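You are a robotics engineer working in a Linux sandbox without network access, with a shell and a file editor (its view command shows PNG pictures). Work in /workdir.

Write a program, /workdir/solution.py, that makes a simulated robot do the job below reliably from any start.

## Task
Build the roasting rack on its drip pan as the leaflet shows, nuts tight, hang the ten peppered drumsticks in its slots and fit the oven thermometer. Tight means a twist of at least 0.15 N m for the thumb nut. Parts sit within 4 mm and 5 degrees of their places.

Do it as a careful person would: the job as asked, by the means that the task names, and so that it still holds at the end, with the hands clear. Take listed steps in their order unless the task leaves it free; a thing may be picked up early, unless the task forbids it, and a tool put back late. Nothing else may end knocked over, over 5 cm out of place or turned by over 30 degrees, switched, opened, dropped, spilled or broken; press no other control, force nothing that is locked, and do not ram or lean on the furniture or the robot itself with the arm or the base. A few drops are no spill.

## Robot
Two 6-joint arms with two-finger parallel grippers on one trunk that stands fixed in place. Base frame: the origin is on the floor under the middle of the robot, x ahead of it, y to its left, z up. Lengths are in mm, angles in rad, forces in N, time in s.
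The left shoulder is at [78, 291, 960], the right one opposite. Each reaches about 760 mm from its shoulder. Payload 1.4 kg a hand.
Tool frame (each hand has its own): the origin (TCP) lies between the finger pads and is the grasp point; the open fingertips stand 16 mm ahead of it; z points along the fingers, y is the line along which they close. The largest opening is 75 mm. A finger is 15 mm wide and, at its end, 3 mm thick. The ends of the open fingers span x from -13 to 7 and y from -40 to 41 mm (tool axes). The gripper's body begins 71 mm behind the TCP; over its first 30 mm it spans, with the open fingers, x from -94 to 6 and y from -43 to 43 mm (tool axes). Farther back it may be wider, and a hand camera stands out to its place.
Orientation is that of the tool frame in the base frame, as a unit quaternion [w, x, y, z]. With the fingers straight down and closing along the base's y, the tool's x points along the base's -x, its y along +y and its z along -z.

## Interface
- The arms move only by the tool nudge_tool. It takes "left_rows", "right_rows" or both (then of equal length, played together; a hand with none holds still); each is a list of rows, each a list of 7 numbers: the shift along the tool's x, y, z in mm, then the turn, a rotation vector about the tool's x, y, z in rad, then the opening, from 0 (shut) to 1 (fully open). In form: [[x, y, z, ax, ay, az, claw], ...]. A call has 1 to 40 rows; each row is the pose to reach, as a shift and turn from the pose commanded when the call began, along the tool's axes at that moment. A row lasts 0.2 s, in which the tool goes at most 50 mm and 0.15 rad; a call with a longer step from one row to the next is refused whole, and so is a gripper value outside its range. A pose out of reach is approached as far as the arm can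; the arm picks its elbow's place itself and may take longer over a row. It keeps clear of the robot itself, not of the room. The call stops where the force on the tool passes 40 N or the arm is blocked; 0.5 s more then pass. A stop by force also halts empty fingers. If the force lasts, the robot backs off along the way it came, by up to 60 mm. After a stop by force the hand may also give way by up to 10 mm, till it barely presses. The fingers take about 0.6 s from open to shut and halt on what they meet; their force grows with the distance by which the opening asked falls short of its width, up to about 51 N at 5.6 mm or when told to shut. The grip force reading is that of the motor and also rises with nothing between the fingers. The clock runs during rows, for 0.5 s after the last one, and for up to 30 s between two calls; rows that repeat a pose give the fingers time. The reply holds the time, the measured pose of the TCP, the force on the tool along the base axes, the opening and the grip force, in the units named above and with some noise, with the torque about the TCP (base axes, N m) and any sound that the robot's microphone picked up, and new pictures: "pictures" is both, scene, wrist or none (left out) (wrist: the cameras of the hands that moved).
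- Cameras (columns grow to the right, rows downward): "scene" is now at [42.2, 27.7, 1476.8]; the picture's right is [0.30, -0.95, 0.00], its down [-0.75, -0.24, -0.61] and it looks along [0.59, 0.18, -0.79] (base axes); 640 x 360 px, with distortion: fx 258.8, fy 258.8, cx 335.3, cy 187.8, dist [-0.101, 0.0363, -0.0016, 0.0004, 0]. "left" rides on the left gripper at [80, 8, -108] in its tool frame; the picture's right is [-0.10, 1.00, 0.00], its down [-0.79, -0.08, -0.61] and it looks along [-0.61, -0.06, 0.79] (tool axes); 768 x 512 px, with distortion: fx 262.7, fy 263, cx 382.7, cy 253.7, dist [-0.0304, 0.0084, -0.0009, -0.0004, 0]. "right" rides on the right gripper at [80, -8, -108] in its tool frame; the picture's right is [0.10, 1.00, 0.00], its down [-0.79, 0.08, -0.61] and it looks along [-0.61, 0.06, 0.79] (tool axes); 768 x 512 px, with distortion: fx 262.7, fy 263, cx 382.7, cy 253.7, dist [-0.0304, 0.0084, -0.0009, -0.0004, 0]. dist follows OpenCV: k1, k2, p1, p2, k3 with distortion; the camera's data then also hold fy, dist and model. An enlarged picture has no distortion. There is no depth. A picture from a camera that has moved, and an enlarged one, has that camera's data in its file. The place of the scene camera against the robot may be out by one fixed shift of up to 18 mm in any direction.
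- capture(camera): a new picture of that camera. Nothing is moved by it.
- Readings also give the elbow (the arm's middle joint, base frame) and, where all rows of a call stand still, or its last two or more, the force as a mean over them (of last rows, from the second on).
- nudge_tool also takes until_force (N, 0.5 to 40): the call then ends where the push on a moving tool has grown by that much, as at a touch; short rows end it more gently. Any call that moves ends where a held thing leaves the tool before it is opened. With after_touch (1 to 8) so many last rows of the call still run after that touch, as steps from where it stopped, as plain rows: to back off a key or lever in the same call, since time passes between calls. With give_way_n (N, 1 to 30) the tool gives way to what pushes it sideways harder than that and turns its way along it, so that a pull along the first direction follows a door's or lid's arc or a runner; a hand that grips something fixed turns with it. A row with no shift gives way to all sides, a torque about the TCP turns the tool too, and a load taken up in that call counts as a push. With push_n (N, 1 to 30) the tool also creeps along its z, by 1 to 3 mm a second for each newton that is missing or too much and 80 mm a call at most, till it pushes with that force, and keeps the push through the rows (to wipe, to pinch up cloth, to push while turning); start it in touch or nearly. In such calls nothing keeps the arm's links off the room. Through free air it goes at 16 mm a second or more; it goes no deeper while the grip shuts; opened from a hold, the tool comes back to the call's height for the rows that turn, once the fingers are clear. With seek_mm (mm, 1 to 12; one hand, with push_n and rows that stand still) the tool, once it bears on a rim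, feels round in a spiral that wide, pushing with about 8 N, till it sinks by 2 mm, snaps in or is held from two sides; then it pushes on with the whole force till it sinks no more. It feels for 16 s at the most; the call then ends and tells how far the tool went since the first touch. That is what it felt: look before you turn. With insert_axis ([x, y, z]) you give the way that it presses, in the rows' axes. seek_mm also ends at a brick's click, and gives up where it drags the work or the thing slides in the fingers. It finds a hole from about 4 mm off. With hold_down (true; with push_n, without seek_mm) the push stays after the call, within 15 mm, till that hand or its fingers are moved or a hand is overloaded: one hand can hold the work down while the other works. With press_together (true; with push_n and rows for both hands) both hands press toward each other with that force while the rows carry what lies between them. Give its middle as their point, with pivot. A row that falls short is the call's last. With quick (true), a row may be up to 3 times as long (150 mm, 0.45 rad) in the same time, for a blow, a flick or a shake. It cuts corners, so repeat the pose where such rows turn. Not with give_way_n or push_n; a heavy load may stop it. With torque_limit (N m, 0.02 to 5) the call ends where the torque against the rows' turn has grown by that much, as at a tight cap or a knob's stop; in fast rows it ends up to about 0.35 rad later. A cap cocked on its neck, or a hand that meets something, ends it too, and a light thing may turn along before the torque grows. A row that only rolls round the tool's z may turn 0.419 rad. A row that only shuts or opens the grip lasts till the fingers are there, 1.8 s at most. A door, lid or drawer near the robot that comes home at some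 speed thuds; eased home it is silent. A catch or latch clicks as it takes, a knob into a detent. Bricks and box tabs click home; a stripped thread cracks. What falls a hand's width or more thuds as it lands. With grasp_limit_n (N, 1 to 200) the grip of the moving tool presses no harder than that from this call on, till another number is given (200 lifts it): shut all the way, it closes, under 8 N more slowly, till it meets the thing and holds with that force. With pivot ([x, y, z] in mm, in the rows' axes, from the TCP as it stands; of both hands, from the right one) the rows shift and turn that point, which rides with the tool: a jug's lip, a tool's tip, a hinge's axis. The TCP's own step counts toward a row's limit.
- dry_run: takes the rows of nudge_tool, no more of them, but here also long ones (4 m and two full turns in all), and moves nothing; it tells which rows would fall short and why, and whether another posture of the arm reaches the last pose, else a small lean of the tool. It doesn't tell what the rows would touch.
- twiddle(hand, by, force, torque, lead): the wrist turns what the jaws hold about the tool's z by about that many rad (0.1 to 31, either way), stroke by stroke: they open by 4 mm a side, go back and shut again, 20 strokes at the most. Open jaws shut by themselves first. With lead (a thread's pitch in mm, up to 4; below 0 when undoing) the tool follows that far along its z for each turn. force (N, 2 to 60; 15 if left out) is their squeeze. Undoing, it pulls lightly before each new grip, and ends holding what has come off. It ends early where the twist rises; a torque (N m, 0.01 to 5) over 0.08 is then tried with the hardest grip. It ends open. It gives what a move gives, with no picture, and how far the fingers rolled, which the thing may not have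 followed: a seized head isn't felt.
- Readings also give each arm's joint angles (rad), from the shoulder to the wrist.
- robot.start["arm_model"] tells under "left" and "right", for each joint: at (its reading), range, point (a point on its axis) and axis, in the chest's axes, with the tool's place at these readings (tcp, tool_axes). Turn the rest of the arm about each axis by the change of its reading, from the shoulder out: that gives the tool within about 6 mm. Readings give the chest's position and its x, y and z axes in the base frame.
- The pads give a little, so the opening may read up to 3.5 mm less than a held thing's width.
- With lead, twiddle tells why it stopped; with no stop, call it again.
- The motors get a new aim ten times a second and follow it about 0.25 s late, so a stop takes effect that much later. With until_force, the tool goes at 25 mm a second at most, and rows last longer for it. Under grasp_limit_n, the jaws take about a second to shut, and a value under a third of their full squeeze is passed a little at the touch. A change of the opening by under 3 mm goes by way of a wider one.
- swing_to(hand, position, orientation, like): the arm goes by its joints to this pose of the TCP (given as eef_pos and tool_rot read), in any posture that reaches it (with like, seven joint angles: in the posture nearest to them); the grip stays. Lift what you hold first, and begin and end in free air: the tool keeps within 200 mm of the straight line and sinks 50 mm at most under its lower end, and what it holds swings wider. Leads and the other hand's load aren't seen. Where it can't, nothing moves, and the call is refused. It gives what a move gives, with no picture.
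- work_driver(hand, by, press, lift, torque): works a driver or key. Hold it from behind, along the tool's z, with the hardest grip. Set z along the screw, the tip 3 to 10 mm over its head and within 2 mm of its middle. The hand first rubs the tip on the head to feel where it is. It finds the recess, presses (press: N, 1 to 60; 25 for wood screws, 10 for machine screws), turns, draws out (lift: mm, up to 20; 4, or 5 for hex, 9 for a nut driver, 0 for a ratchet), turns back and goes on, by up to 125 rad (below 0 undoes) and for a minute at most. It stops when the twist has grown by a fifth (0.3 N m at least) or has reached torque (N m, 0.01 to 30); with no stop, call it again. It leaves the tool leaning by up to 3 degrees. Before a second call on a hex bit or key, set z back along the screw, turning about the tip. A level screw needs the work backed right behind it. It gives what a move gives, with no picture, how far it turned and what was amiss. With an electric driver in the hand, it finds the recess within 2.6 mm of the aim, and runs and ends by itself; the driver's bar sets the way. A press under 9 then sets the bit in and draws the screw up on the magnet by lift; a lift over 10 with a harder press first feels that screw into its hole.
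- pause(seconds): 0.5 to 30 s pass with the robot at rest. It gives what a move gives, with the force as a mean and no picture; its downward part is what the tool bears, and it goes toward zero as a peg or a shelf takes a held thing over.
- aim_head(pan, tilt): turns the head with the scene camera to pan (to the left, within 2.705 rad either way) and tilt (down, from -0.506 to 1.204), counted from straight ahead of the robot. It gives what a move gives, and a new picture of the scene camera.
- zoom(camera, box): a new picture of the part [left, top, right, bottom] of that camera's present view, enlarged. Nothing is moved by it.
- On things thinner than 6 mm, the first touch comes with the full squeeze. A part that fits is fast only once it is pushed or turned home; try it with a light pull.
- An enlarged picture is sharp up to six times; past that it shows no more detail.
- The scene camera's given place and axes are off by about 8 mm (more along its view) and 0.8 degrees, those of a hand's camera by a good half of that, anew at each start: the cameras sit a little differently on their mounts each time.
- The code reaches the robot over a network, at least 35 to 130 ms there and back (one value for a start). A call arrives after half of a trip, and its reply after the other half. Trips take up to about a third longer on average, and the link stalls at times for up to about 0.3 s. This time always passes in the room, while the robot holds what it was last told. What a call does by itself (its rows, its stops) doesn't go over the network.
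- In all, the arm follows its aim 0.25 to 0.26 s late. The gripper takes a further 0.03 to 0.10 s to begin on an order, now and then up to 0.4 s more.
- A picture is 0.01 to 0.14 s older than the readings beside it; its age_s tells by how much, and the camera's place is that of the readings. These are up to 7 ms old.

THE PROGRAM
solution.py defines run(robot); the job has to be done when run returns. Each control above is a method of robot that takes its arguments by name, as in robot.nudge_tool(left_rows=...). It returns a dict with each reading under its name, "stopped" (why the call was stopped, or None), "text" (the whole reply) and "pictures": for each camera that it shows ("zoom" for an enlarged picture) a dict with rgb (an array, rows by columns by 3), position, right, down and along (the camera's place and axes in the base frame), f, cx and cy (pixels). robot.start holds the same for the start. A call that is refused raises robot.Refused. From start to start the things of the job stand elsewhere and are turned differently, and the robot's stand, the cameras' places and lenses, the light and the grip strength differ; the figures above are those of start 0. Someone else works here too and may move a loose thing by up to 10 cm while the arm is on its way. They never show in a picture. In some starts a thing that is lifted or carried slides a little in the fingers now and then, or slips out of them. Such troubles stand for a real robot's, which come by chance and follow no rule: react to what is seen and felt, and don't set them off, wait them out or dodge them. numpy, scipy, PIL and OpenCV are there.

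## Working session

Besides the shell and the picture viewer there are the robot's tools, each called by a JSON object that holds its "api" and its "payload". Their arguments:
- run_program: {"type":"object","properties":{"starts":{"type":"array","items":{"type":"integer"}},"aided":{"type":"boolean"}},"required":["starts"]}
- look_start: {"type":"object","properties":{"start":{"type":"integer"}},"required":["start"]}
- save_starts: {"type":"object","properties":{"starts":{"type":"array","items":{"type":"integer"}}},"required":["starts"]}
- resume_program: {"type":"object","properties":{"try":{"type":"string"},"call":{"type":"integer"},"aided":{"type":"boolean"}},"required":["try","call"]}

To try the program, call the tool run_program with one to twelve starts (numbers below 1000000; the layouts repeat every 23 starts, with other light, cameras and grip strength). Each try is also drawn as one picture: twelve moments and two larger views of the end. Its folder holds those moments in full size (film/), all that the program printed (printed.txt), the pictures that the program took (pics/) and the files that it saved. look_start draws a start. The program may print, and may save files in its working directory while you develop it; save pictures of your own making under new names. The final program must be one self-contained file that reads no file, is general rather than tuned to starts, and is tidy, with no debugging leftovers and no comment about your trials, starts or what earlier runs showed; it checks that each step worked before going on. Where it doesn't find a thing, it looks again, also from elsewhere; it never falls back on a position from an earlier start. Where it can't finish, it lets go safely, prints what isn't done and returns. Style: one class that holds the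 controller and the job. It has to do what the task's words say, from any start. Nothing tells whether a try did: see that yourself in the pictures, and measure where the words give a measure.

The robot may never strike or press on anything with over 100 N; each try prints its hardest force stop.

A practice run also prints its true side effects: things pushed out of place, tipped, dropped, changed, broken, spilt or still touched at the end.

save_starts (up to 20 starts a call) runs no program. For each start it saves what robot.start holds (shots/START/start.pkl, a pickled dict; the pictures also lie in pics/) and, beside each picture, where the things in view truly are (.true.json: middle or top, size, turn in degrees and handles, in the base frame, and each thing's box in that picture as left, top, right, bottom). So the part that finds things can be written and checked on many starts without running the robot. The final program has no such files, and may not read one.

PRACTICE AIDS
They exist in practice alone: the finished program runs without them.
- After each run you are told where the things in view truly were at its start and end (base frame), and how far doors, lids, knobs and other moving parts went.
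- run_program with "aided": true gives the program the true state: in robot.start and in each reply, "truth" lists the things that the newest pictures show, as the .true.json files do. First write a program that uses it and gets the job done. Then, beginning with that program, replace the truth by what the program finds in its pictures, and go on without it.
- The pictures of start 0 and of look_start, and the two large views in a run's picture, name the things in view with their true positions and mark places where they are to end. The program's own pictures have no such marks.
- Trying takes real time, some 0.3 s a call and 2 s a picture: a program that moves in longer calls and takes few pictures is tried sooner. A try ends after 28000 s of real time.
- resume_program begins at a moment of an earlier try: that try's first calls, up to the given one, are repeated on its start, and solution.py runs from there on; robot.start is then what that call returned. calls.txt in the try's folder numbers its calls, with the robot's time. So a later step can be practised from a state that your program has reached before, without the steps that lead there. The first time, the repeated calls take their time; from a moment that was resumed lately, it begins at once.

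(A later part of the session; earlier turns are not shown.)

```bash
cd /workdir; cat src/b_vis.py src/c_parts.py
```

```text
# Edges are arrays of rows (x, y, z, and the edge's direction there).

def line_edges(start, end, count):
    start, end = np.array(start, float), np.array(end, float)
    along = (np.arange(count)[:, None] + 0.5) / count
    return np.hstack([start + (end - start) * along, np.tile((end - start) / np.linalg.norm(end - start), (count, 1))])


def polygon_edges(corners, z, step):
    corners = np.c_[corners, np.full(len(corners), z)]
    return np.vstack([line_edges(a, b, max(1, round(np.linalg.norm(b - a) / step)))
                      for a, b in zip(corners, np.roll(corners, -1, 0))])


def arc_edges(centre, radius, angles):
    outward = np.c_[np.cos(angles), np.sin(angles), np.zeros(len(angles))]
    return np.hstack([centre + radius * outward, np.cross(UP, outward)])


def ring_edges(centre, radius, count):
    return arc_edges(centre, radius, np.arange(count) * 2 * np.pi / count)


def rectangle_edges(centre, half, step, rounding=0):
    """The anticlockwise outline of a level rectangle."""
    edges = []
    for k in range(4):
        a, b = half if k % 2 == 0 else half[::-1]
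        side = [line_edges((a, rounding - b, 0), (a, b - rounding, 0), max(2, round(2 * (b - rounding) / step)))]
        if rounding:
            side.append(arc_edges((a - rounding, b - rounding, 0), rounding, np.array([15, 45, 75]) * DEG))
        edges.append(edges_at(frame(centre, spin(2, k * np.pi / 2)), np.vstack(side)))
    return np.vstack(edges)


def edges_at(pose, edges):
    return np.concatenate([placed(pose, edges[:, :3]), edges[:, 3:] @ np.swapaxes(pose[..., :3, :3], -1, -2)], -1)


def faces(eye, edges):
    """For an anticlockwise level outline: where the wall under it faces the eye."""
    return ((eye - edges[:, :3]) * np.cross(edges[:, 3:], UP)).sum(1) > 0


def plate_outline(step):
    """The plate's top face, with its middle at the origin."""
    side = [(-158, -70)]
    for x in SLOTS[::-1]:
        side += [(x - 13.5, -70), (x - 9, -62), (x - 9, -34), (x + 9, -34), (x + 9, -62), (x + 13.5, -70)]
    side = np.array(side + [(158, -70)])
    return polygon_edges(np.vstack([side, -side]), 0, step)


def camera_pose(picture):
    axes = np.array([picture["right"], picture["down"], picture["along"]], float).T
    return frame(picture["position"], Rotation.from_matrix(axes).as_matrix())


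def make_view(picture, pose, gains=1.0):
    """An undistorted picture with its camera, and a soft copy with these gains on its colours."""
    image, focal = np.ascontiguousarray(picture["rgb"]), picture["f"]
    centre = np.array([picture["cx"], picture["cy"]], float)
    if picture.get("dist") is not None:
        ideal = np.array([[focal, 0, centre[0]], [0, focal, centre[1]], [0, 0, 1]])
        lens = ideal.copy()
        lens[1, 1] = picture.get("fy", focal)
        image = cv2.undistort(image, lens, np.array(picture["dist"], float), None, ideal)
    return Record(image=image, soft=cv2.GaussianBlur(image * np.float32(gains), (0, 0), 0.8), focal=focal, centre=centre,
                  pose=pose, scale=max(1, focal / 263) ** 0.7, mask=np.zeros(image.shape[:2], np.uint8))


def project(view, points):
    local = (points - view.pose[:3, 3]) @ view.pose[:3, :3]
    return view.centre + view.focal * local[..., :2] / np.maximum(local[..., 2:], 1e-3)


def sample(image, pixels):
    flat = np.clip(pixels, -9, 9999).reshape(-1, 2).astype(np.float32)
    rows = np.resize(flat, (len(flat) // 1000 + 1, 1000, 2))
    values = cv2.remap(image, rows, None, cv2.INTER_LINEAR, borderMode=cv2.BORDER_REPLICATE)
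    return values.reshape((-1,) + image.shape[2:])[:len(flat)].reshape(pixels.shape[:-1] + image.shape[2:])


def in_view(view, pixels, border=3):
    height, width = view.image.shape[:2]
    inside = ((pixels > border) & (pixels < np.array([width, height]) - 1 - border)).all(-1)
    return inside if view.mask is None else inside & (sample(view.mask, pixels) == 0)


def project_edges(view, edges):
    """The pixels of edges, and unit normals that point to their right as seen in the picture."""
    pixels = project(view, edges[..., :3])
    along = project(view, edges[..., :3] + 0.3 * edges[..., 3:]) - pixels
    return pixels, unit(along)[..., ::-1] * [-1, 1]


def thinned(view, edges):
    """The edges in view, without those that crowd together in the picture."""
    pixels = project(view, edges[:, :3])
    first = np.unique(pixels // 5, axis=0, return_index=True)[1]
    return edges[first[in_view(Record(image=view.image, mask=None), pixels[first], -40)]]


def match_edges(view, edges, reach):
    """For each edge, the strongest step in colour within reach of it."""
    reach = np.ceil(reach * view.scale)
    pixels, normals = project_edges(view, edges)
    seen = in_view(view, pixels, reach + 2)
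    offsets = np.arange(-reach - 1, reach + 1.01, 0.5)
    across = pixels[:, None] + offsets[:, None] * normals[:, None]
    profile = sum(sample(view.soft, across + k * normals[:, None, ::-1] * [1, -1]) for k in (-1.5, 0, 1.5)) / 3
    steps, offsets = np.linalg.norm(profile[:, 2:] - profile[:, :-2], axis=2), offsets[1:-1]
    best = np.clip(np.argmax(steps * np.exp(-0.5 * (offsets / reach) ** 2), 1), 1, len(offsets) - 2)
    before, peak, after = (steps[np.arange(len(best)), best + k] for k in (-1, 0, 1))
    offset = offsets[best] + 0.5 * np.clip(0.5 * (before - after) / np.minimum(before - 2 * peak + after, -1e-6), -1, 1)
    return pixels + normals * offset[:, None], normals, seen, seen & (peak > 4) & (np.abs(offset) < reach - 0.5)


def fit_edges(views, shape, spread, reaches=(6, 3, 2), start=None):
    """Finds the parameters at which shape(parameters, view) lies on the edges in the views.

    The spread is that of the parameters about zero, as deviations or as a covariance."""
    spread = np.asarray(spread, float)
    covariance = spread if spread.ndim == 2 else np.diag(spread ** 2)
    prior, probes = np.linalg.inv(covariance), np.diag(np.sqrt(np.diag(covariance)) * 1e-3)
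    values = np.zeros(len(prior)) if start is None else np.array(start, float)
    for reach in reaches:
        matches = [match_edges(view, shape(values, view), reach) for view in views]

        def misses(at):
            return np.concatenate([((project(view, shape(at, view)[:, :3]) - pixels) * normals).sum(1)[found] / view.scale
                                   for view, (pixels, normals, _, found) in zip(views, matches)])

        miss = misses(values)
        slopes = np.array([(misses(values + probe) - miss) / probe.sum() for probe in probes]).T
        step = np.zeros(len(values))
        for width in np.geomspace(reach / 2, max(0.3, reach / 6), 6):
            weights = 1 / (1 + ((miss + slopes @ step) / width) ** 2) / (0.1 + len(miss) / 200)
            information = slopes.T @ (slopes * weights[:, None])
            step = -np.linalg.solve(information + prior, slopes.T @ (weights * miss) + prior @ values)
        values = values + step
    hits = int((np.abs(miss + slopes @ step) < 0.9).sum())
    return Record(values=values, covariance=np.linalg.inv(information + prior), hits=hits,
                  share=hits / max(1, sum(match[2].sum() for match in matches)))


def redness(view):
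    """A picture that is light on the mat, and dark on wood, which is more yellow, and on grey."""
    return 500 * np.clip(cv2.GaussianBlur(np.log(view.soft + 10) @ np.float32([1, -2, 1]), (0, 0), 1), 0.1, 0.3)[..., None]


def finger_edges(opening):
    """The outline of both fingers as the hand's camera sees it, in the tool frame."""
    edges = np.vstack([line_edges((6.3, 2.3, 15), (7, 7.4, -14.4), 10)[:-1], line_edges((7, 7.4, -14.4), (8.2, 23.5, -54.7), 12)[1:-3],
                       line_edges((7, 0.25, 14.8), (-5.6, -0.3, 16.2), 4), line_edges((-5.6, -0.3, 16.2), (-41, 1.2, -25), 14)[1:],
                       [[6.1, 1.8, 15.4, 0, 1, 0]]]) + [0, opening / 2, 0, 0, 0, 0]
    return np.vstack([edges, edges * [1, -1, 1, 1, -1, 1]])


def edge_field(image, blur):
    """Where a picture has steps in colour, and their direction as a doubled angle."""
    down, across = np.gradient(image, axis=(0, 1))
    strength = (down ** 2 + across ** 2).sum(2) + 64
    field = np.dstack([(across ** 2 - down ** 2).sum(2) / strength, 2 * (across * down).sum(2) / strength])
    return cv2.GaussianBlur(field, (0, 0), blur)


def edge_scores(view, field, edges):
    """For stacks of edges: how much of each stack lies along steps in colour."""
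    scores = []
    for part in np.array_split(edges, len(edges) // 2000 + 1):
        pixels, normals = project_edges(view, part)
        doubled = np.stack([normals[..., 0] ** 2 - normals[..., 1] ** 2, 2 * normals[..., 0] * normals[..., 1]], -1)
        scores.append(((sample(field, pixels) * doubled).sum(-1) * in_view(view, pixels)).mean(-1))
    return np.concatenate(scores)


def cover(mask, view, centres, radii):
    """Marks what these balls hide."""
    depths = (centres - view.pose[:3, 3]) @ view.pose[:3, 2]
    for pixel, radius in zip(project(view, centres[depths > 0]), (view.focal * radii / np.maximum(depths, 30))[depths > 0]):
        cv2.circle(mask, tuple(int(v) for v in np.clip(pixel, -5000, 5000)), int(radius), 255, -1)
    return mask

# The parts. Each has its z axis along its length, pointing up once it is fitted.

def leg_edges(eye, step):
    corners = np.array([[1, 1], [-1, 1], [-1, -1], [1, -1]]) * LEG_HALF
    edges = [line_edges((*corner, 0), (*corner, LEG_LENGTH), int(30 / step) + 2) for corner in corners
             if ((eye[:2] - corner) * corner > 0).any()]
    for z, shows in ((0, eye[2] < 0), (LEG_LENGTH, eye[2] > LEG_LENGTH)):
        end = rectangle_edges((0, 0, z), (LEG_HALF, LEG_HALF), step)
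        edges.append(end[faces(eye, end) | shows])
    tip = LEG_LENGTH + STUD_LENGTH
    stud = turned_edges(((LEG_LENGTH + 2, 2.9), (tip, 2.9)), eye, step, ((tip, 2.9),))
    return np.vstack(edges + [stud])


def turned_edges(profile, eye, step, rings):
    """What shows from the eye of a turned shape: the outline of its (height, radius) profile, and these rings."""
    heights, radii = np.array(profile, float).T
    edges = [np.zeros((0, 6))] + [ring_edges((0, 0, z), radius, int(6 * radius / step) + 4) for z, radius in rings]
    for (low, inner), (high, outer) in zip(profile, profile[1:]):
        cosine = (inner + (eye[2] - low) * (outer - inner) / max(high - low, 1e-3)) / max(np.hypot(*eye[:2]), 1e-3)
        if high - low > 1 and abs(cosine) < 1:
            for angle in np.arctan2(eye[1], eye[0]) + np.array([-1, 1]) * np.arccos(cosine):
                outward = np.array([np.cos(angle), np.sin(angle), 0])
                edges.append(line_edges(inner * outward + low * UP, outer * outward + high * UP, int((high - low) / step) + 1))
    edges = np.vstack(edges)
    sight = eye - edges[:, :3]
    passed = edges[:, None, :3] + (sight / np.linalg.norm(sight, axis=1)[:, None])[:, None] * np.geomspace(1.5, 110, 22)[:, None]
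    width = np.interp(passed[..., 2], heights, radii, left=0, right=0)
    hidden = (np.hypot(passed[..., 0], passed[..., 1]) < width - 0.3) & (passed[..., 2] < heights[-1] - 0.1)
    return edges[~hidden.any(1)]


def turned(profile, rings, flatness=1.0):
    """The outline function of a turned shape, which may be flattened along its x axis."""
    sizes = np.array([flatness, 1, 1])
    return lambda eye, step: turned_edges(profile, eye / sizes, step, rings) * np.tile(sizes, 2)


def plate_edges(eye, step):
    outline = plate_outline(3 * step)
    boss = turned_edges(((0, BOSS_RADIUS), (BOSS_HEIGHT, BOSS_RADIUS)), eye, step, ((BOSS_HEIGHT, BOSS_RADIUS),))
    return np.vstack([outline[~faces(eye, outline)], boss] + [ring_edges((*corner, 0), 4, 10) for corner in CORNERS])


def golden(colour):
    return colour[..., 2] < 0.42 * colour[..., 1]


def grey(colour):
    return (colour[..., 1] > 0.85 * colour[..., 0]) & (colour[..., 2] > 0.85 * colour[..., 1])


def pale(colour):
    bright = colour[..., 1] > 0.6 * np.percentile(colour[..., 1], 99)
    return bright & (colour[..., 1] > 0.75 * colour[..., 0]) & (colour[..., 2] > 0.73 * colour[..., 1])


def red(colour):
    return (colour[..., 1] < 0.75 * colour[..., 0]) & (colour[..., 2] > 0.8 * colour[..., 1])


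def holds_on(solids, grips, spins=(0,)):
    """Ways to hold a part, as tool poses in its frame, in runs of leans from 0 to 350 degrees.

    A grip is: which solid, the height on the axis, the width there, how far ahead of the TCP it lies, a cost,
    and, for a grip on the part's two ends, the degrees by which the jaws are tilted."""
    rows, about, lean = grid(np.arange(len(grips)), np.array(spins) * DEG, np.arange(0, 360, 10) * DEG)
    solid, height, width, depth, cost, tilt = np.array([(*grip, 0)[:6] for grip in grips], float)[rows].T
    tools = frame(height[:, None] * UP, spin(0, tilt * DEG) @ pointing(about, lean)) @ frame(-depth[:, None] * UP)
    for k, tool in enumerate(tools):
        balls = gripper_balls("left", width[k] + 3)
        others = [box(frame((0, 0, z)), half, radius) for j, (z, half, radius) in enumerate(solids) if j != solid[k]]
        own = [box(frame((0, 0, z)), half, radius) for z, half, radius in solids]
        centres = placed(tool, balls[:, :3])
        gaps = np.where(balls[:, 2] < -60, distances(centres, own) - 4, distances(centres, others)) - balls[:, 3]
        cost[k] += np.inf if gaps.min() < 2 else 0
    return Record(tools=tools, heights=height, widths=width, costs=cost)


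def planned(part, hold, tool, end, place, final):
    """A move: a part is taken at a tool pose and brought, at another, to a place. The holds of both hands are counted through."""
    holds = part.kind.holds
    hand, hold = divmod(hold, len(holds.costs))
    return Record(part=part, hand=HANDS[hand], height=holds.heights[hold], width=holds.widths[hold],
                  tool=tool, end=end, place=place, final=final)


def kind_of(name, solids, grips=((0, 0, 0, 0, 0),), spins=(0,), **traits):
    usual = dict(count=1, alike=24, landmark=0, squeeze=200, lift=40, play=0.04, depth=16, hover=16)
    return Record(name=name, solids=solids, holds=holds_on(solids, grips, spins), **{**usual, **traits})


# outline: its edges as seen from a place. solids: swollen boxes (height of the middle, half sizes, swelling).
# tint: a colour that makes up the share 'tinted' within reach of the height 'middle' on its axis; busy: the reach
# within which it shows edges. rests: the tilts, in degrees, at which it can lie, with the height of that middle and
# the headings that look different; wobble: how far off such a tilt it may be. alike: into how many like sectors a
# turn about its axis falls. landmark: one in how many of its edges helps to place a camera while it is loose.
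# squeeze and lift: the force and the height with which it is picked up; play: how far it may turn in the fingers.
# depth: how far it slips into its place; hover: the gap from which it is lined up. doubt: the spread of its pose once it is in its place.
LEG = kind_of("leg", count=4, outline=leg_edges, solids=((75, (6, 6, 75), 0.5), (156, (0, 0, 7), 2)),
              tint=grey, middle=148, reach=6, tinted=0.2, busy=5, landmark=1,
              rests=((0, 148, range(0, 90, 15)), (90, 6, range(0, 360, 5))), wobble=0.008, alike=4,
              grips=((0, 115, 12, 6, 0), (0, 100, 12, 11, 0.5)), weight=0.15, lift=56,
              depth=SOCKET_TOP - PAN_FLOOR, hover=24, doubt=(1.2, 1.2, 2, 0.008, 0.008, 0.02))
PLATE = kind_of("plate", outline=plate_edges, solids=((-1.5, (156, 68, 0), 2), (12, (0, 0, 4), 12)),
                tint=grey, middle=0, reach=60, tinted=0.75, busy=8, landmark=1,
                rests=((0, 14, range(0, 180, 3)),), wobble=0.008, alike=2,
                grips=((1, 16, 24, 6, 0),), spins=range(0, 180, 45), weight=0.8, doubt=(0.7, 0.7, 2, 0.012, 0.012, 0.005))
NUT = kind_of("nut", count=4, solids=((7.5, (4, 4, 0), 8),),
              outline=turned(((0, 7), (5, 7), (5, 11.7), (14, 11.7), (15, 11)), ((0, 3.2), (0, 7), (5.5, 11.7), (15, 11), (15, 3.2))),
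              tint=golden, middle=10, reach=10, tinted=0.06, busy=8,
              rests=((0, 10, [0]), (90, 12, range(0, 360, 20)), (180, 5, [0]), (43, 12, range(0, 360, 20))), wobble=0.04,
              grips=((0, 10, 24, 9, 0), (0, 10, 24, 11.5, 1.2), (0, 10, 24, 14, 3), (0, 7.5, 15, 9, 4, 90), (0, 7.5, 15, 9, 4, -90)),
              weight=0.03, depth=6.7, doubt=(0.6, 0.6, 1.5, 0.003, 0.003, 0.01))
DRUMSTICK = kind_of("drumstick", count=10,
                    outline=turned(((-114, 8), (-108, 16.7), (-98, 21.4), (-86, 23.4), (-74, 22.2), (-62, 18.7), (-48, 14), (-34, 9.5),
                                    (-22, 7.4), (-8, 6.9), (-1, 7), (0, 11), (3.5, 14.2), (11.7, 14.2), (16, 10.5)),
                                   ((-114, 8), (0, 11), (16, 10.5)), 0.855),
                    solids=((8, (4, 4, 0), 9), (-20, (0, 0, 16), 7), (-55, (0, 0, 5), 15), (-86, (0, 0, 5), 22)),
                    tint=pale, middle=-80, reach=12, tinted=0.5, busy=16, landmark=5,
                    rests=((93, 18.5, range(0, 360, 6)),), wobble=0.02,
                    grips=((0, KNUCKLE, 28, 8, 0),), weight=0.1, squeeze=4.5, lift=6, play=0.12, doubt=(2.5, 2.5, 0.4, 0.012, 0.012, 0.25))
THERMOMETER = kind_of("thermometer", solids=((33, (0, 0, 31), 2.5), (73, (13, 13, 0), 7)),
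                      outline=turned(((0, 0.5), (4, 2), (66, 2), (68, 22), (80, 22)), ((68, 22), (80, 22))),
                      tint=grey, middle=73, reach=22, tinted=0.05, busy=14,
                      rests=((72, 23, range(0, 360, 8)), (90, 22, range(0, 360, 8)), (180, 7, [0]), (63, 28, range(0, 360, 8)),
                             (160, 13, range(0, 360, 30))), wobble=0.05,
                      grips=((1, 74, 44, 6, 0), (1, 74, 44, 12, 0.8), (0, 45, 4, 9, 0.5), (0, 20, 4, 9, 1)), weight=0.04, lift=80,
                      depth=STEM_LENGTH, hover=12, doubt=(0.8, 0.8, 2.5, 0.02, 0.02, 0.01))
POST = kind_of("post", outline=turned(((0, 12), (70, 12)), ((70, 12), (70, 3.5))), solids=((32, (3, 3, 28), 10),),
               tint=red, middle=68, reach=8, tinted=0.3, busy=8, landmark=3, rests=((0, 68, [0]),), wobble=0.005)

# The leaflet's steps: each part with its place on the pan.
STEPS = ([(LEG, (*corner, PAN_FLOOR)) for corner in CORNERS] + [(PLATE, (0, 0, PLATE_TOP))]
         + [(NUT, (*corner, PLATE_TOP)) for corner in CORNERS]
         + [(DRUMSTICK, (x, y, PLATE_TOP)) for y in (SLOT_SEAT, -SLOT_SEAT) for x in SLOTS]
         + [(THERMOMETER, (0, 0, PLATE_TOP + BOSS_HEIGHT - STEM_LENGTH))])


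def resting_spread(kind):
    return np.diag([3.5, 3.5, 1.0, kind.wobble, kind.wobble, 0.07]) ** 2


def part_edges(kind, pose, eye, step):
    return edges_at(pose, kind.outline(placed(inverse(pose), [eye])[0], step))


def part_boxes(kind, pose):
    return [box(pose @ frame((0, 0, z)), half, radius) for z, half, radius in kind.solids]


def part_balls(kind, pose):
    balls = []
    for z, half, radius in kind.solids:
        slim = max(half[:2]) < 8
        spans = [np.zeros(1) if slim and axis < 2 else np.linspace(-size, size, int(np.ceil(size / (6 if slim else 14))) + 1)
                 for axis, size in enumerate(half)]
        centres = placed(pose, np.array(grid(*spans)).T + z * UP)
        balls.append(np.c_[centres, np.full(len(centres), radius + slim * 1.2 * half[0])])
    return np.vstack(balls)


def surroundings(kind, pose, margin):
    """Points that enclose a part, with a margin."""
    balls = part_balls(kind, pose)
    return (balls[:, None, :3] + np.vstack([np.eye(3), -np.eye(3)]) * (balls[:, None, 3:] + margin)).reshape(-1, 3)


def knuckle_of(poses):
    return poses[..., :3, 3] + KNUCKLE * poses[..., :3, 2]


def hanging(knuckles, across):
    """The poses of drumsticks that swing down from their knuckles about these axes."""
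    forward = unit(np.cross(across, UP))
    axes = np.stack([forward, across, np.cross(forward, across)], -1)
    return frame(knuckles - KNUCKLE * axes[..., 2], axes)


def knuckle_holds(knuckles, headings, leans):
    return frame(knuckles, pointing(headings, leans)) @ frame((0, 0, -8))


def nut_holds(nut, headings, lean):
    """Tool poses round an upright nut, at which the fingertips stay just above its underside."""
    return frame(nut[:3, 3] + (5 + 7 * np.cos(lean) + 8 * np.sin(lean)) * UP, pointing(headings, lean)) @ frame((2, 0, -9))


def middle_of(kind, poses):
    return poses[..., :3, 3] + kind.middle * poses[..., :3, 2]


def posed(kind, middles, axes):
    return frame(middles - kind.middle * axes[..., 2], axes)


def moved_about_middle(kind, pose, change):
    return posed(kind, middle_of(kind, pose) + change[..., :3], turn(change[..., 3:]) @ pose[..., :3, :3])


def pose_scores(view, field, kind, poses, step=5):
    """How well the part, at each of these poses, explains edges in the view."""
    eyes = ((view.pose[:3, 3] - poses[:, :3, 3])[:, None] @ poses[:, :3, :3])[:, 0]
    sectors = np.round(5 * eyes / np.linalg.norm(eyes, axis=1)[:, None]) @ [1, 16, 256]
    scores = np.zeros(len(poses))
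    for sector in np.unique(sectors):
        group = sectors == sector
        scores[group] = edge_scores(view, field, edges_at(poses[group], kind.outline(eyes[group].mean(0), step)))
    return scores


def fit_part(views, kind, pose, spread, boxes=(), reaches=(5, 3, 2)):
    """Fits a part's pose, of which the spread is given about its middle, to its edges in the views."""
    outlines = {}
    for view in views:
        edges = kind.outline(placed(inverse(pose), [view.pose[:3, 3]])[0], 2.5)
        outlines[id(view)] = edges[in_sight(view.pose[:3, 3], placed(pose, edges[:, :3]), boxes)]
    fit = fit_edges(views, lambda change, view: edges_at(moved_about_middle(kind, pose, change), outlines[id(view)]), spread, reaches)
    fit.pose = moved_about_middle(kind, pose, fit.values)
    return fit


def apart(kind, poses, scores, gap, most):
    """The best poses, no two of which are alike."""
    ends = np.hstack([middle_of(kind, poses), 30 * poses[:, :3, 2]])
    chosen, scores = [], scores.copy()
    while len(chosen) < most and scores.max(initial=-1) > 0:
        chosen.append(np.argmax(scores))
        scores[np.linalg.norm(ends - ends[chosen[-1]], axis=1) < gap] = -1
    return poses[chosen]


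def search(view, kind, spots, rests, random, most):
    """Parts that rest in these ways at any of these spots on the ground, as fits, the best first."""
    if not len(spots):
        return []
    scale = view.focal / np.median(np.linalg.norm(spots - view.pose[:3, 3], axis=1))
    field, shown = edge_field(view.soft, max(1, 0.9 * scale)), view.mask == 0
    tinted = cv2.GaussianBlur((kind.tint(view.soft + 4) & shown).astype(np.float32), (0, 0), kind.reach * scale / 2)
    busy = cv2.GaussianBlur(np.linalg.norm(field, axis=2) * shown, (0, 0), kind.busy * scale)
    likely = ((tinted > kind.tinted) & (busy > 0.03 + 0.5 / kind.busy)).astype(np.uint8)
    poses = []
    for tilt, height, headings in rests:
        pixels = project(view, spots + height * UP)
        middles = spots[(sample(likely, pixels) > 0) & in_view(view, pixels)] + height * UP
        poses += [posed(kind, middles, spin(2, heading * DEG) @ spin(1, tilt * DEG)) for heading in headings]
    poses = np.concatenate(poses)
    if not len(poses):
        return []
    poses = apart(kind, poses, pose_scores(view, edge_field(view.soft, 2 * scale), kind, poses, 9), 14, 6 * most + 24)
    for size in (1, 0.5):
        tried = moved_about_middle(kind, poses[:, None], size * random.normal(size=(len(poses), 40, 6)) * [2, 2, 0, 0, 0, 0.05])
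        scores = pose_scores(view, field, kind, tried.reshape(-1, 4, 4)).reshape(-1, 40)
        poses = tried[np.arange(len(poses)), scores.argmax(1)]
    fits = [fit_part([view], kind, pose, resting_spread(kind), (), (3, 2, 2)) for pose in apart(kind, poses, scores.max(1), 10, 2 * most + 6)]
    for fit in fits:
        fit.score = pose_scores(view, field, kind, fit.pose[None], 2.5)[0]
    return sorted(fits, key=lambda fit: -fit.score)


def refit(view, kind, pose, spread, boxes, random):
    """Fits a part that should be near a pose, also if it is some way off."""
    fit = fit_part([view], kind, pose, spread, boxes)
    for stages in (((2, 3), (0.8, 2), (0.4, 1.2)), ((5, 5), (2, 3), (0.8, 2), (0.4, 1.2))):
        if fit.share < 0.85:
            changes = np.zeros((1, 6))
            for size, blur in stages:
                changes = changes[random.integers(len(changes), size=800)] + size * random.multivariate_normal(np.zeros(6), spread, 800)
                scores = pose_scores(view, edge_field(view.soft, blur * view.scale), kind, moved_about_middle(kind, pose, changes))
                changes = changes[np.argsort(-scores)[:20]]
            second = fit_part([view], kind, moved_about_middle(kind, pose, changes[0]), 2 * spread, boxes, (4, 3, 2))
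            fit = second if second.share > fit.share + 0.07 else fit
    return fit


def finger_boxes(opening):
    """The fingers, in the tool frame."""
    return [block((back, side * (opening / 2 + 1) - (side < 0) * thick, low), (7, side * (opening / 2 + 1) + (side > 0) * thick, high))
            for side in (-1, 1) for low, high, back, thick in ((0, 15, -12, 3), (-15, 0, -25, 6), (-40, -15, -45, 12))]


UNSEEN = ("ground", "pan", "leaflet", "robot", "unexplored")
FIXTURES = UNSEEN + ("holders", "sockets")
```

```bash
cd /workdir; cat src/d_arm.py
```

```text
class Trouble(Exception):
    """A step that did not work."""


class RackBuilder:
    def __init__(self, robot):
        self.robot, self.troubles = robot, (Trouble, robot.Refused)
        self.random = np.random.default_rng(1)
        self.site = np.eye(4)
        self.pan = np.eye(4)
        self.head_error = np.eye(4)
        self.gains = {camera: np.ones(3) for camera in HANDS + ("scene",)}
        self.obstacles = {}
        self.parts = []
        self.vain_spots = []
        self.arms = {hand: Record(errors=ERROR_PRIOR[0].copy(), covariance=np.diag(ERROR_PRIOR[1] ** 2),
                                  opening=FULL_OPENING, direction=np.zeros(6), trim=np.zeros((2, 6)), seen_at=None,
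                                  in_step=True, part=None, hold=None, grip_width=None, source=None, lifted=None) for hand in HANDS}
        self.note(robot.start)
        for hand, arm in self.arms.items():
            arm.command = arm.read
            arm.mount = inverse(arm.read) @ camera_pose(robot.start["pictures"][hand])

    # The arms' readings, and where the arms truly are

    def call(self, control, **arguments):
        return self.note(getattr(self.robot, control)(**arguments))

    def note(self, reply):
        for hand, arm in self.arms.items():
            if hand + "_eef_pos" in reply:
                axes = Rotation.from_quat(np.roll(reply[hand + "_tool_rot"], -1)).as_matrix()
                arm.read = frame(reply[hand + "_eef_pos"], axes)
                arm.width = reply[hand + "_gripper_width"]
                arm.force, arm.torque = np.array(reply[hand + "_ft_force"]), np.array(reply[hand + "_wrist_torque"])
        return reply

    def load(self, hand):
        part = self.arms[hand].part
        return 0.0 if part is None else part.kind.weight

    def held(self, hand, tools=None):
        """The held part's pose, now or at these tool poses."""
        arm = self.arms[hand]
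        tools = self.tool(hand) if tools is None else tools
        return hanging(knuckle_of(tools @ arm.hold), tools[..., :3, 1]) if arm.part.kind is DRUMSTICK else tools @ arm.hold

    def motor_joints(self, hand):
        return joints_for(shifted(self.arms[hand].read, -SHOULDER[hand]))

    def lead(self, hand):
        """How far each joint's command is ahead of the joint."""
        return joints_for(shifted(self.arms[hand].command, -SHOULDER[hand])) - self.motor_joints(hand)

    def joint_errors(self, hand, joints, lead, errors=None):
        errors = self.arms[hand].errors if errors is None else errors
        offset, sag, slack, lag, passing = errors[:30].reshape(5, 6)
        torques = gravity_torques(joints, self.load(hand))
        return offset + passing + sag * torques + slack * np.tanh(torques / 0.1) + lag * np.tanh(lead / 0.003)

    def joints(self, hand, errors=None):
        joints = self.motor_joints(hand)
        return joints + self.joint_errors(hand, joints, self.lead(hand), errors)

    def shoulder(self, hand, errors=None):
        errors = self.arms[hand].errors if errors is None else errors
        return inverse(self.site) @ frame(SHOULDER[hand] + errors[SHOULDER_SHIFT])

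    def tool(self, hand, errors=None):
        return self.shoulder(hand, errors) @ link_frames(self.joints(hand, errors))[-1]

    def camera(self, hand, errors=None):
        errors = self.arms[hand].errors if errors is None else errors
        return self.tool(hand, errors) @ nudged(self.arms[hand].mount, errors[MOUNT])

    def solve(self, hand, poses):
        return joints_for(inverse(self.shoulder(hand)) @ poses)

    def margin(self, hand, joints):
        return np.minimum(joint_margin(joints), joint_margin(joints - self.arms[hand].errors[:6]))

    # Planning

    def boxes(self, skip=()):
        """The things around, without the fixtures of these names and without these parts."""
        boxes = [each for name, group in self.obstacles.items() if name not in skip for each in group]
        for part in self.parts:
            if part.pose is not None and not any(part is other for other in skip):
                boxes += part_boxes(part.kind, part.pose)
        return boxes

    def clearance(self, hand, joints, boxes, opening, graded=False):
        """For each set of joint angles: the least gap between the boxes and the arm with its load.

        Graded, the load is left out, and a gap counts for less the farther it is from the fingertips."""
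        frames, part = self.shoulder(hand) @ np.array(link_frames(joints)), self.arms[hand].part
        groups = [(frames[link], balls) for link, balls in ARM_BALLS + ((6, gripper_balls(hand, opening)),)]
        if part is not None and not graded:
            groups.append((self.held(hand, frames[6]), part_balls(part.kind, np.eye(4))))
        centres = np.concatenate([placed(poses, balls[:, :3]) for poses, balls in groups], -2)
        gaps = distances(centres, boxes) - np.concatenate([balls[:, 3] for _, balls in groups])
        if graded:
            gaps /= 1 + np.minimum(np.linalg.norm(centres - placed(frames[6], [(0, 0, 12)]), axis=-1), 200) / 70
        return gaps.min(-1)

    def strain(self, hand, ways, boxes, opening, least=2.0):
        """How tight each way, a stack of tool poses, is for the arm; infinite where it cannot be taken."""
        joints = self.solve(hand, ways)
        margin = self.margin(hand, joints).min(-1)
        room = np.where(margin > 0.07, 8.0, -1)
        for k in range(ways.shape[1]):
            left = np.flatnonzero(room > least)
            for some in np.array_split(left, len(left) // 500 + 1) if len(left) else ():
                room[some] = np.minimum(room[some], self.clearance(hand, joints[some, k], boxes, opening, graded=True))
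        awkward = 0.25 * np.abs(joints[:, 0, 4:]).sum(1) + 2 * np.exp(-np.maximum(margin, 0) / 0.12)
        return np.where(room > least, 6 / np.maximum(room, 0.5) + awkward, np.inf)

    def route(self, hand, goal):
        """Corner points, as joint angles, of a free way to the goal."""
        lever = np.array([450, 450, 400, 250, 170, 110])
        ends = np.array([self.joints(hand), goal])
        around = self.boxes(), max(self.arms[hand].opening, self.arms[hand].width)
        tightness = self.clearance(hand, ends, *around) - 1.5

        def free(joints):
            away = np.linalg.norm((joints[:, None] - ends) * lever, axis=2)
            return self.clearance(hand, joints, *around) > np.minimum(16, (tightness + 0.06 * away).min(1))

        def passable(a, b):
            return free(np.linspace(a, b, int(np.linalg.norm((b - a) * lever) / 18) + 3)).all()

        if passable(*ends):
            return ends
        scatter = self.random.normal(size=(400, 6)) * self.random.choice([40, 80, 160], (400, 1)) / lever
        nodes = ends[0] + (ends[1] - ends[0]) * np.clip(self.random.uniform(-0.4, 1.4, (400, 1)), 0, 1) + scatter
        tools = link_frames(np.linspace(*ends, 5))[-1]
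        lifts = np.array([(back, up) for back in (0, 50) for up in (25, 50, 90, 130, 170, 220)])
        lifted = shifted(tools[:, None], lifts[:, 1:] * UP - lifts[:, :1] * tools[:, None, :3, 2])
        nodes = np.vstack([joints_for(lifted.reshape(-1, 4, 4)), nodes])
        nodes = nodes[self.margin(hand, nodes) > 0.07]
        nodes = np.vstack([ends, nodes[free(nodes)]])
        lengths = np.linalg.norm((nodes[:, None] - nodes) * lever, axis=2) + 40
        checked = set()
        for _ in range(400):
            previous = dijkstra(lengths, indices=1, return_predecessors=True)[1]
            way = [0]
            while way[-1] > 1 or len(way) == 1:
                way.append(previous[way[-1]])
            if way[-1] != 1:
                break
            for a, b in zip(way, way[1:]):
                if (a, b) not in checked and not passable(nodes[a], nodes[b]):
                    lengths[a, b] = lengths[b, a] = np.inf
                    break
                checked.add((a, b))
            else:
                return nodes[way]
        raise Trouble("no free way for the %s arm" % hand)

    # Moving

    def send(self, hand, commands, **options):
        """Plays commanded tool poses, given in the base frame."""
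        arm = self.arms[hand]
        limit = np.array([48, 0.145]) * (3 if options.get("quick") else 1)
        poses = [arm.command]
        for pose in commands:
            step = np.linalg.norm(difference(pose, poses[-1]).reshape(2, 3), axis=1)
            poses.extend(between(poses[-1], pose, int((step / limit).max()) + 1))
        poses, reply = np.array(poses[1:]), None
        while len(poses):
            relative = inverse(arm.command) @ poses[:40]
            turns = turn_of(relative[:, :3, :3])
            count = np.argmax(np.r_[np.linalg.norm(turns, axis=1) > 2.8, True])
            rows = np.c_[relative[:, :3, 3], turns, np.full(len(turns), arm.opening / FULL_OPENING)][:count]
            reply = self.call("nudge_tool", **{hand + "_rows": rows.tolist()}, **options)
            arm.command, poses = poses[count - 1], poses[count:]
            if reply["stopped"] or "short" in reply["text"]:
                arm.command, arm.in_step = arm.read, False
                break
        return reply

    def follow(self, hand, path, learn=True, opening=None, **options):
        """Goes along true joint angles, leading each joint by its friction and its errors; an opening is set first."""
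        arm = self.arms[hand]
        if np.isnan(path).any():
            raise Trouble("a way leaves the %s arm's reach" % hand)
        if not arm.in_step:
            self.get_in_step(hand)
        start = last = self.joints(hand)
        directions = []
        for joints in path:
            moving = np.abs(joints - last) > 4e-4
            arm.direction, last = np.where(moving, np.sign(joints - last), arm.direction), np.where(moving, joints, last)
            directions.append(arm.direction)
        directions = np.array(directions)
        motors = path - self.joint_errors(hand, path - arm.errors[:6], directions)
        motors += directions * friction_play(gravity_torques(motors, self.load(hand))) + load_lead(motors, self.load(hand))
        motors += np.where(directions > 0, arm.trim[1], arm.trim[0])
        commands = list(shifted(link_frames(motors)[-1], SHOULDER[hand]))
        if opening not in (None, arm.opening):
            arm.opening, commands = opening, [arm.command] + commands
        reply = self.send(hand, commands, **options)
        if reply["stopped"] and "torque_limit" not in options:
            raise Trouble("the %s arm was stopped: %s" % (hand, reply["stopped"]))
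        if learn and arm.in_step:
            miss = np.clip(path[-1] - self.joints(hand), -0.02, 0.02) * (np.abs(path - start).max(0) > 4e-4)
            arm.trim[(arm.direction > 0).astype(int), np.arange(6)] += 0.3 * miss
            arm.trim = np.clip(arm.trim, -0.03, 0.03)
        return reply

    def get_in_step(self, hand):
        """After a stop the commanded pose is unknown; this sets it anew."""
        arm = self.arms[hand]
        joints, sign = self.motor_joints(hand), MIRROR[hand]
        like = [sign * joints[0], joints[1], 0, joints[2], joints[3], sign * joints[4] + np.pi / 2, sign * joints[5]]
        pose = arm.read
        try:
            self.call("swing_to", hand=hand, position=pose[:3, 3].tolist(), like=[float(v) for v in like],
                      orientation=np.roll(Rotation.from_matrix(pose[:3, :3]).as_quat(), 1).tolist())
            arm.command, arm.in_step = pose, True
        except self.robot.Refused:
            arm.in_step = False

    def travel(self, hand, goal, pace=1.0):
        """Takes the tool to a pose, or the arm to joint angles, through free air."""
        goal = goal if goal.ndim == 1 else self.solve(hand, goal)
        if self.margin(hand, goal) < 0.02:
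            raise Trouble("a pose is out of the %s arm's reach" % hand)
        corners, path = self.route(hand, goal), []
        for a, b in zip(corners, corners[1:]):
            tools = link_frames(np.linspace(a, b, 9))[-1]
            steps = np.array([np.linalg.norm(difference(*pair).reshape(2, 3), axis=1) for pair in zip(tools, tools[1:])])
            count = int(8 * (steps / [44, 0.13]).max() / pace) + 1
            shares = np.r_[0.4, np.arange(1, count) + 0.2, count, count + 0.4] / (count + 0.4)
            path.extend(a + (b - a) * shares[:, None])
        self.follow(hand, np.array(path + path[-1:]))

    def glide(self, hand, goal):
        """Goes along a straight line if that is free, which keeps the jaws level."""
        joints = self.solve(hand, between(self.tool(hand), goal, 16))
        if self.margin(hand, joints).min() > 0.03 and self.clearance(hand, joints, self.boxes(), self.arms[hand].width).min() > 2:
            self.slide(hand, goal, step=24)
        else:
            self.travel(hand, goal, pace=0.6)

    def slide(self, hand, goal, step=12.0, learn=True, **options):
        """Takes the tool along a straight line."""
        start = self.tool(hand)
        length, angle = np.linalg.norm(difference(goal, start).reshape(2, 3), axis=1)
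        path = self.solve(hand, between(start, goal, int(max(length, angle * 300) / step) + 1))
        if self.margin(hand, path)[-1] < 0:
            raise Trouble("a line leaves the %s arm's reach" % hand)
        return self.follow(hand, np.vstack([path[0] + 0.7 * (self.joints(hand) - path[0]), path]), learn, **options)

    def settle(self, hand, goal, tolerance=1.0, tips=((0, 0, 10),), tries=4, height=1.0):
        """Corrects the pose until these points of the tool are where the goal has them."""
        for attempt in range(tries + 1):
            miss = np.linalg.norm((placed(goal, tips) - placed(self.tool(hand), tips)) * [1, 1, height], axis=1).max()
            if miss < tolerance or attempt == tries:
                return miss
            self.slide(hand, goal)

    def set_jaws(self, hand, opening, force=None):
        """Opens the jaws to a width, or shuts them with a force; returns the width that they reach."""
        arm = self.arms[hand]
        arm.opening = float(np.clip(opening, 0, FULL_OPENING))
        self.send(hand, [arm.command], **({} if force is None else {"grasp_limit_n": force}))
        return arm.width

    def park(self, but=None):
        """Takes the arms out of the way, but for one."""
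        for hand in HANDS:
            resting = np.array([-MIRROR[hand] * 1.1, -0.1, 1.55, 1.1, 0, 0])
            if hand != but and np.abs(self.joints(hand) - resting).max() > 0.15:
                self.travel(hand, resting)
```

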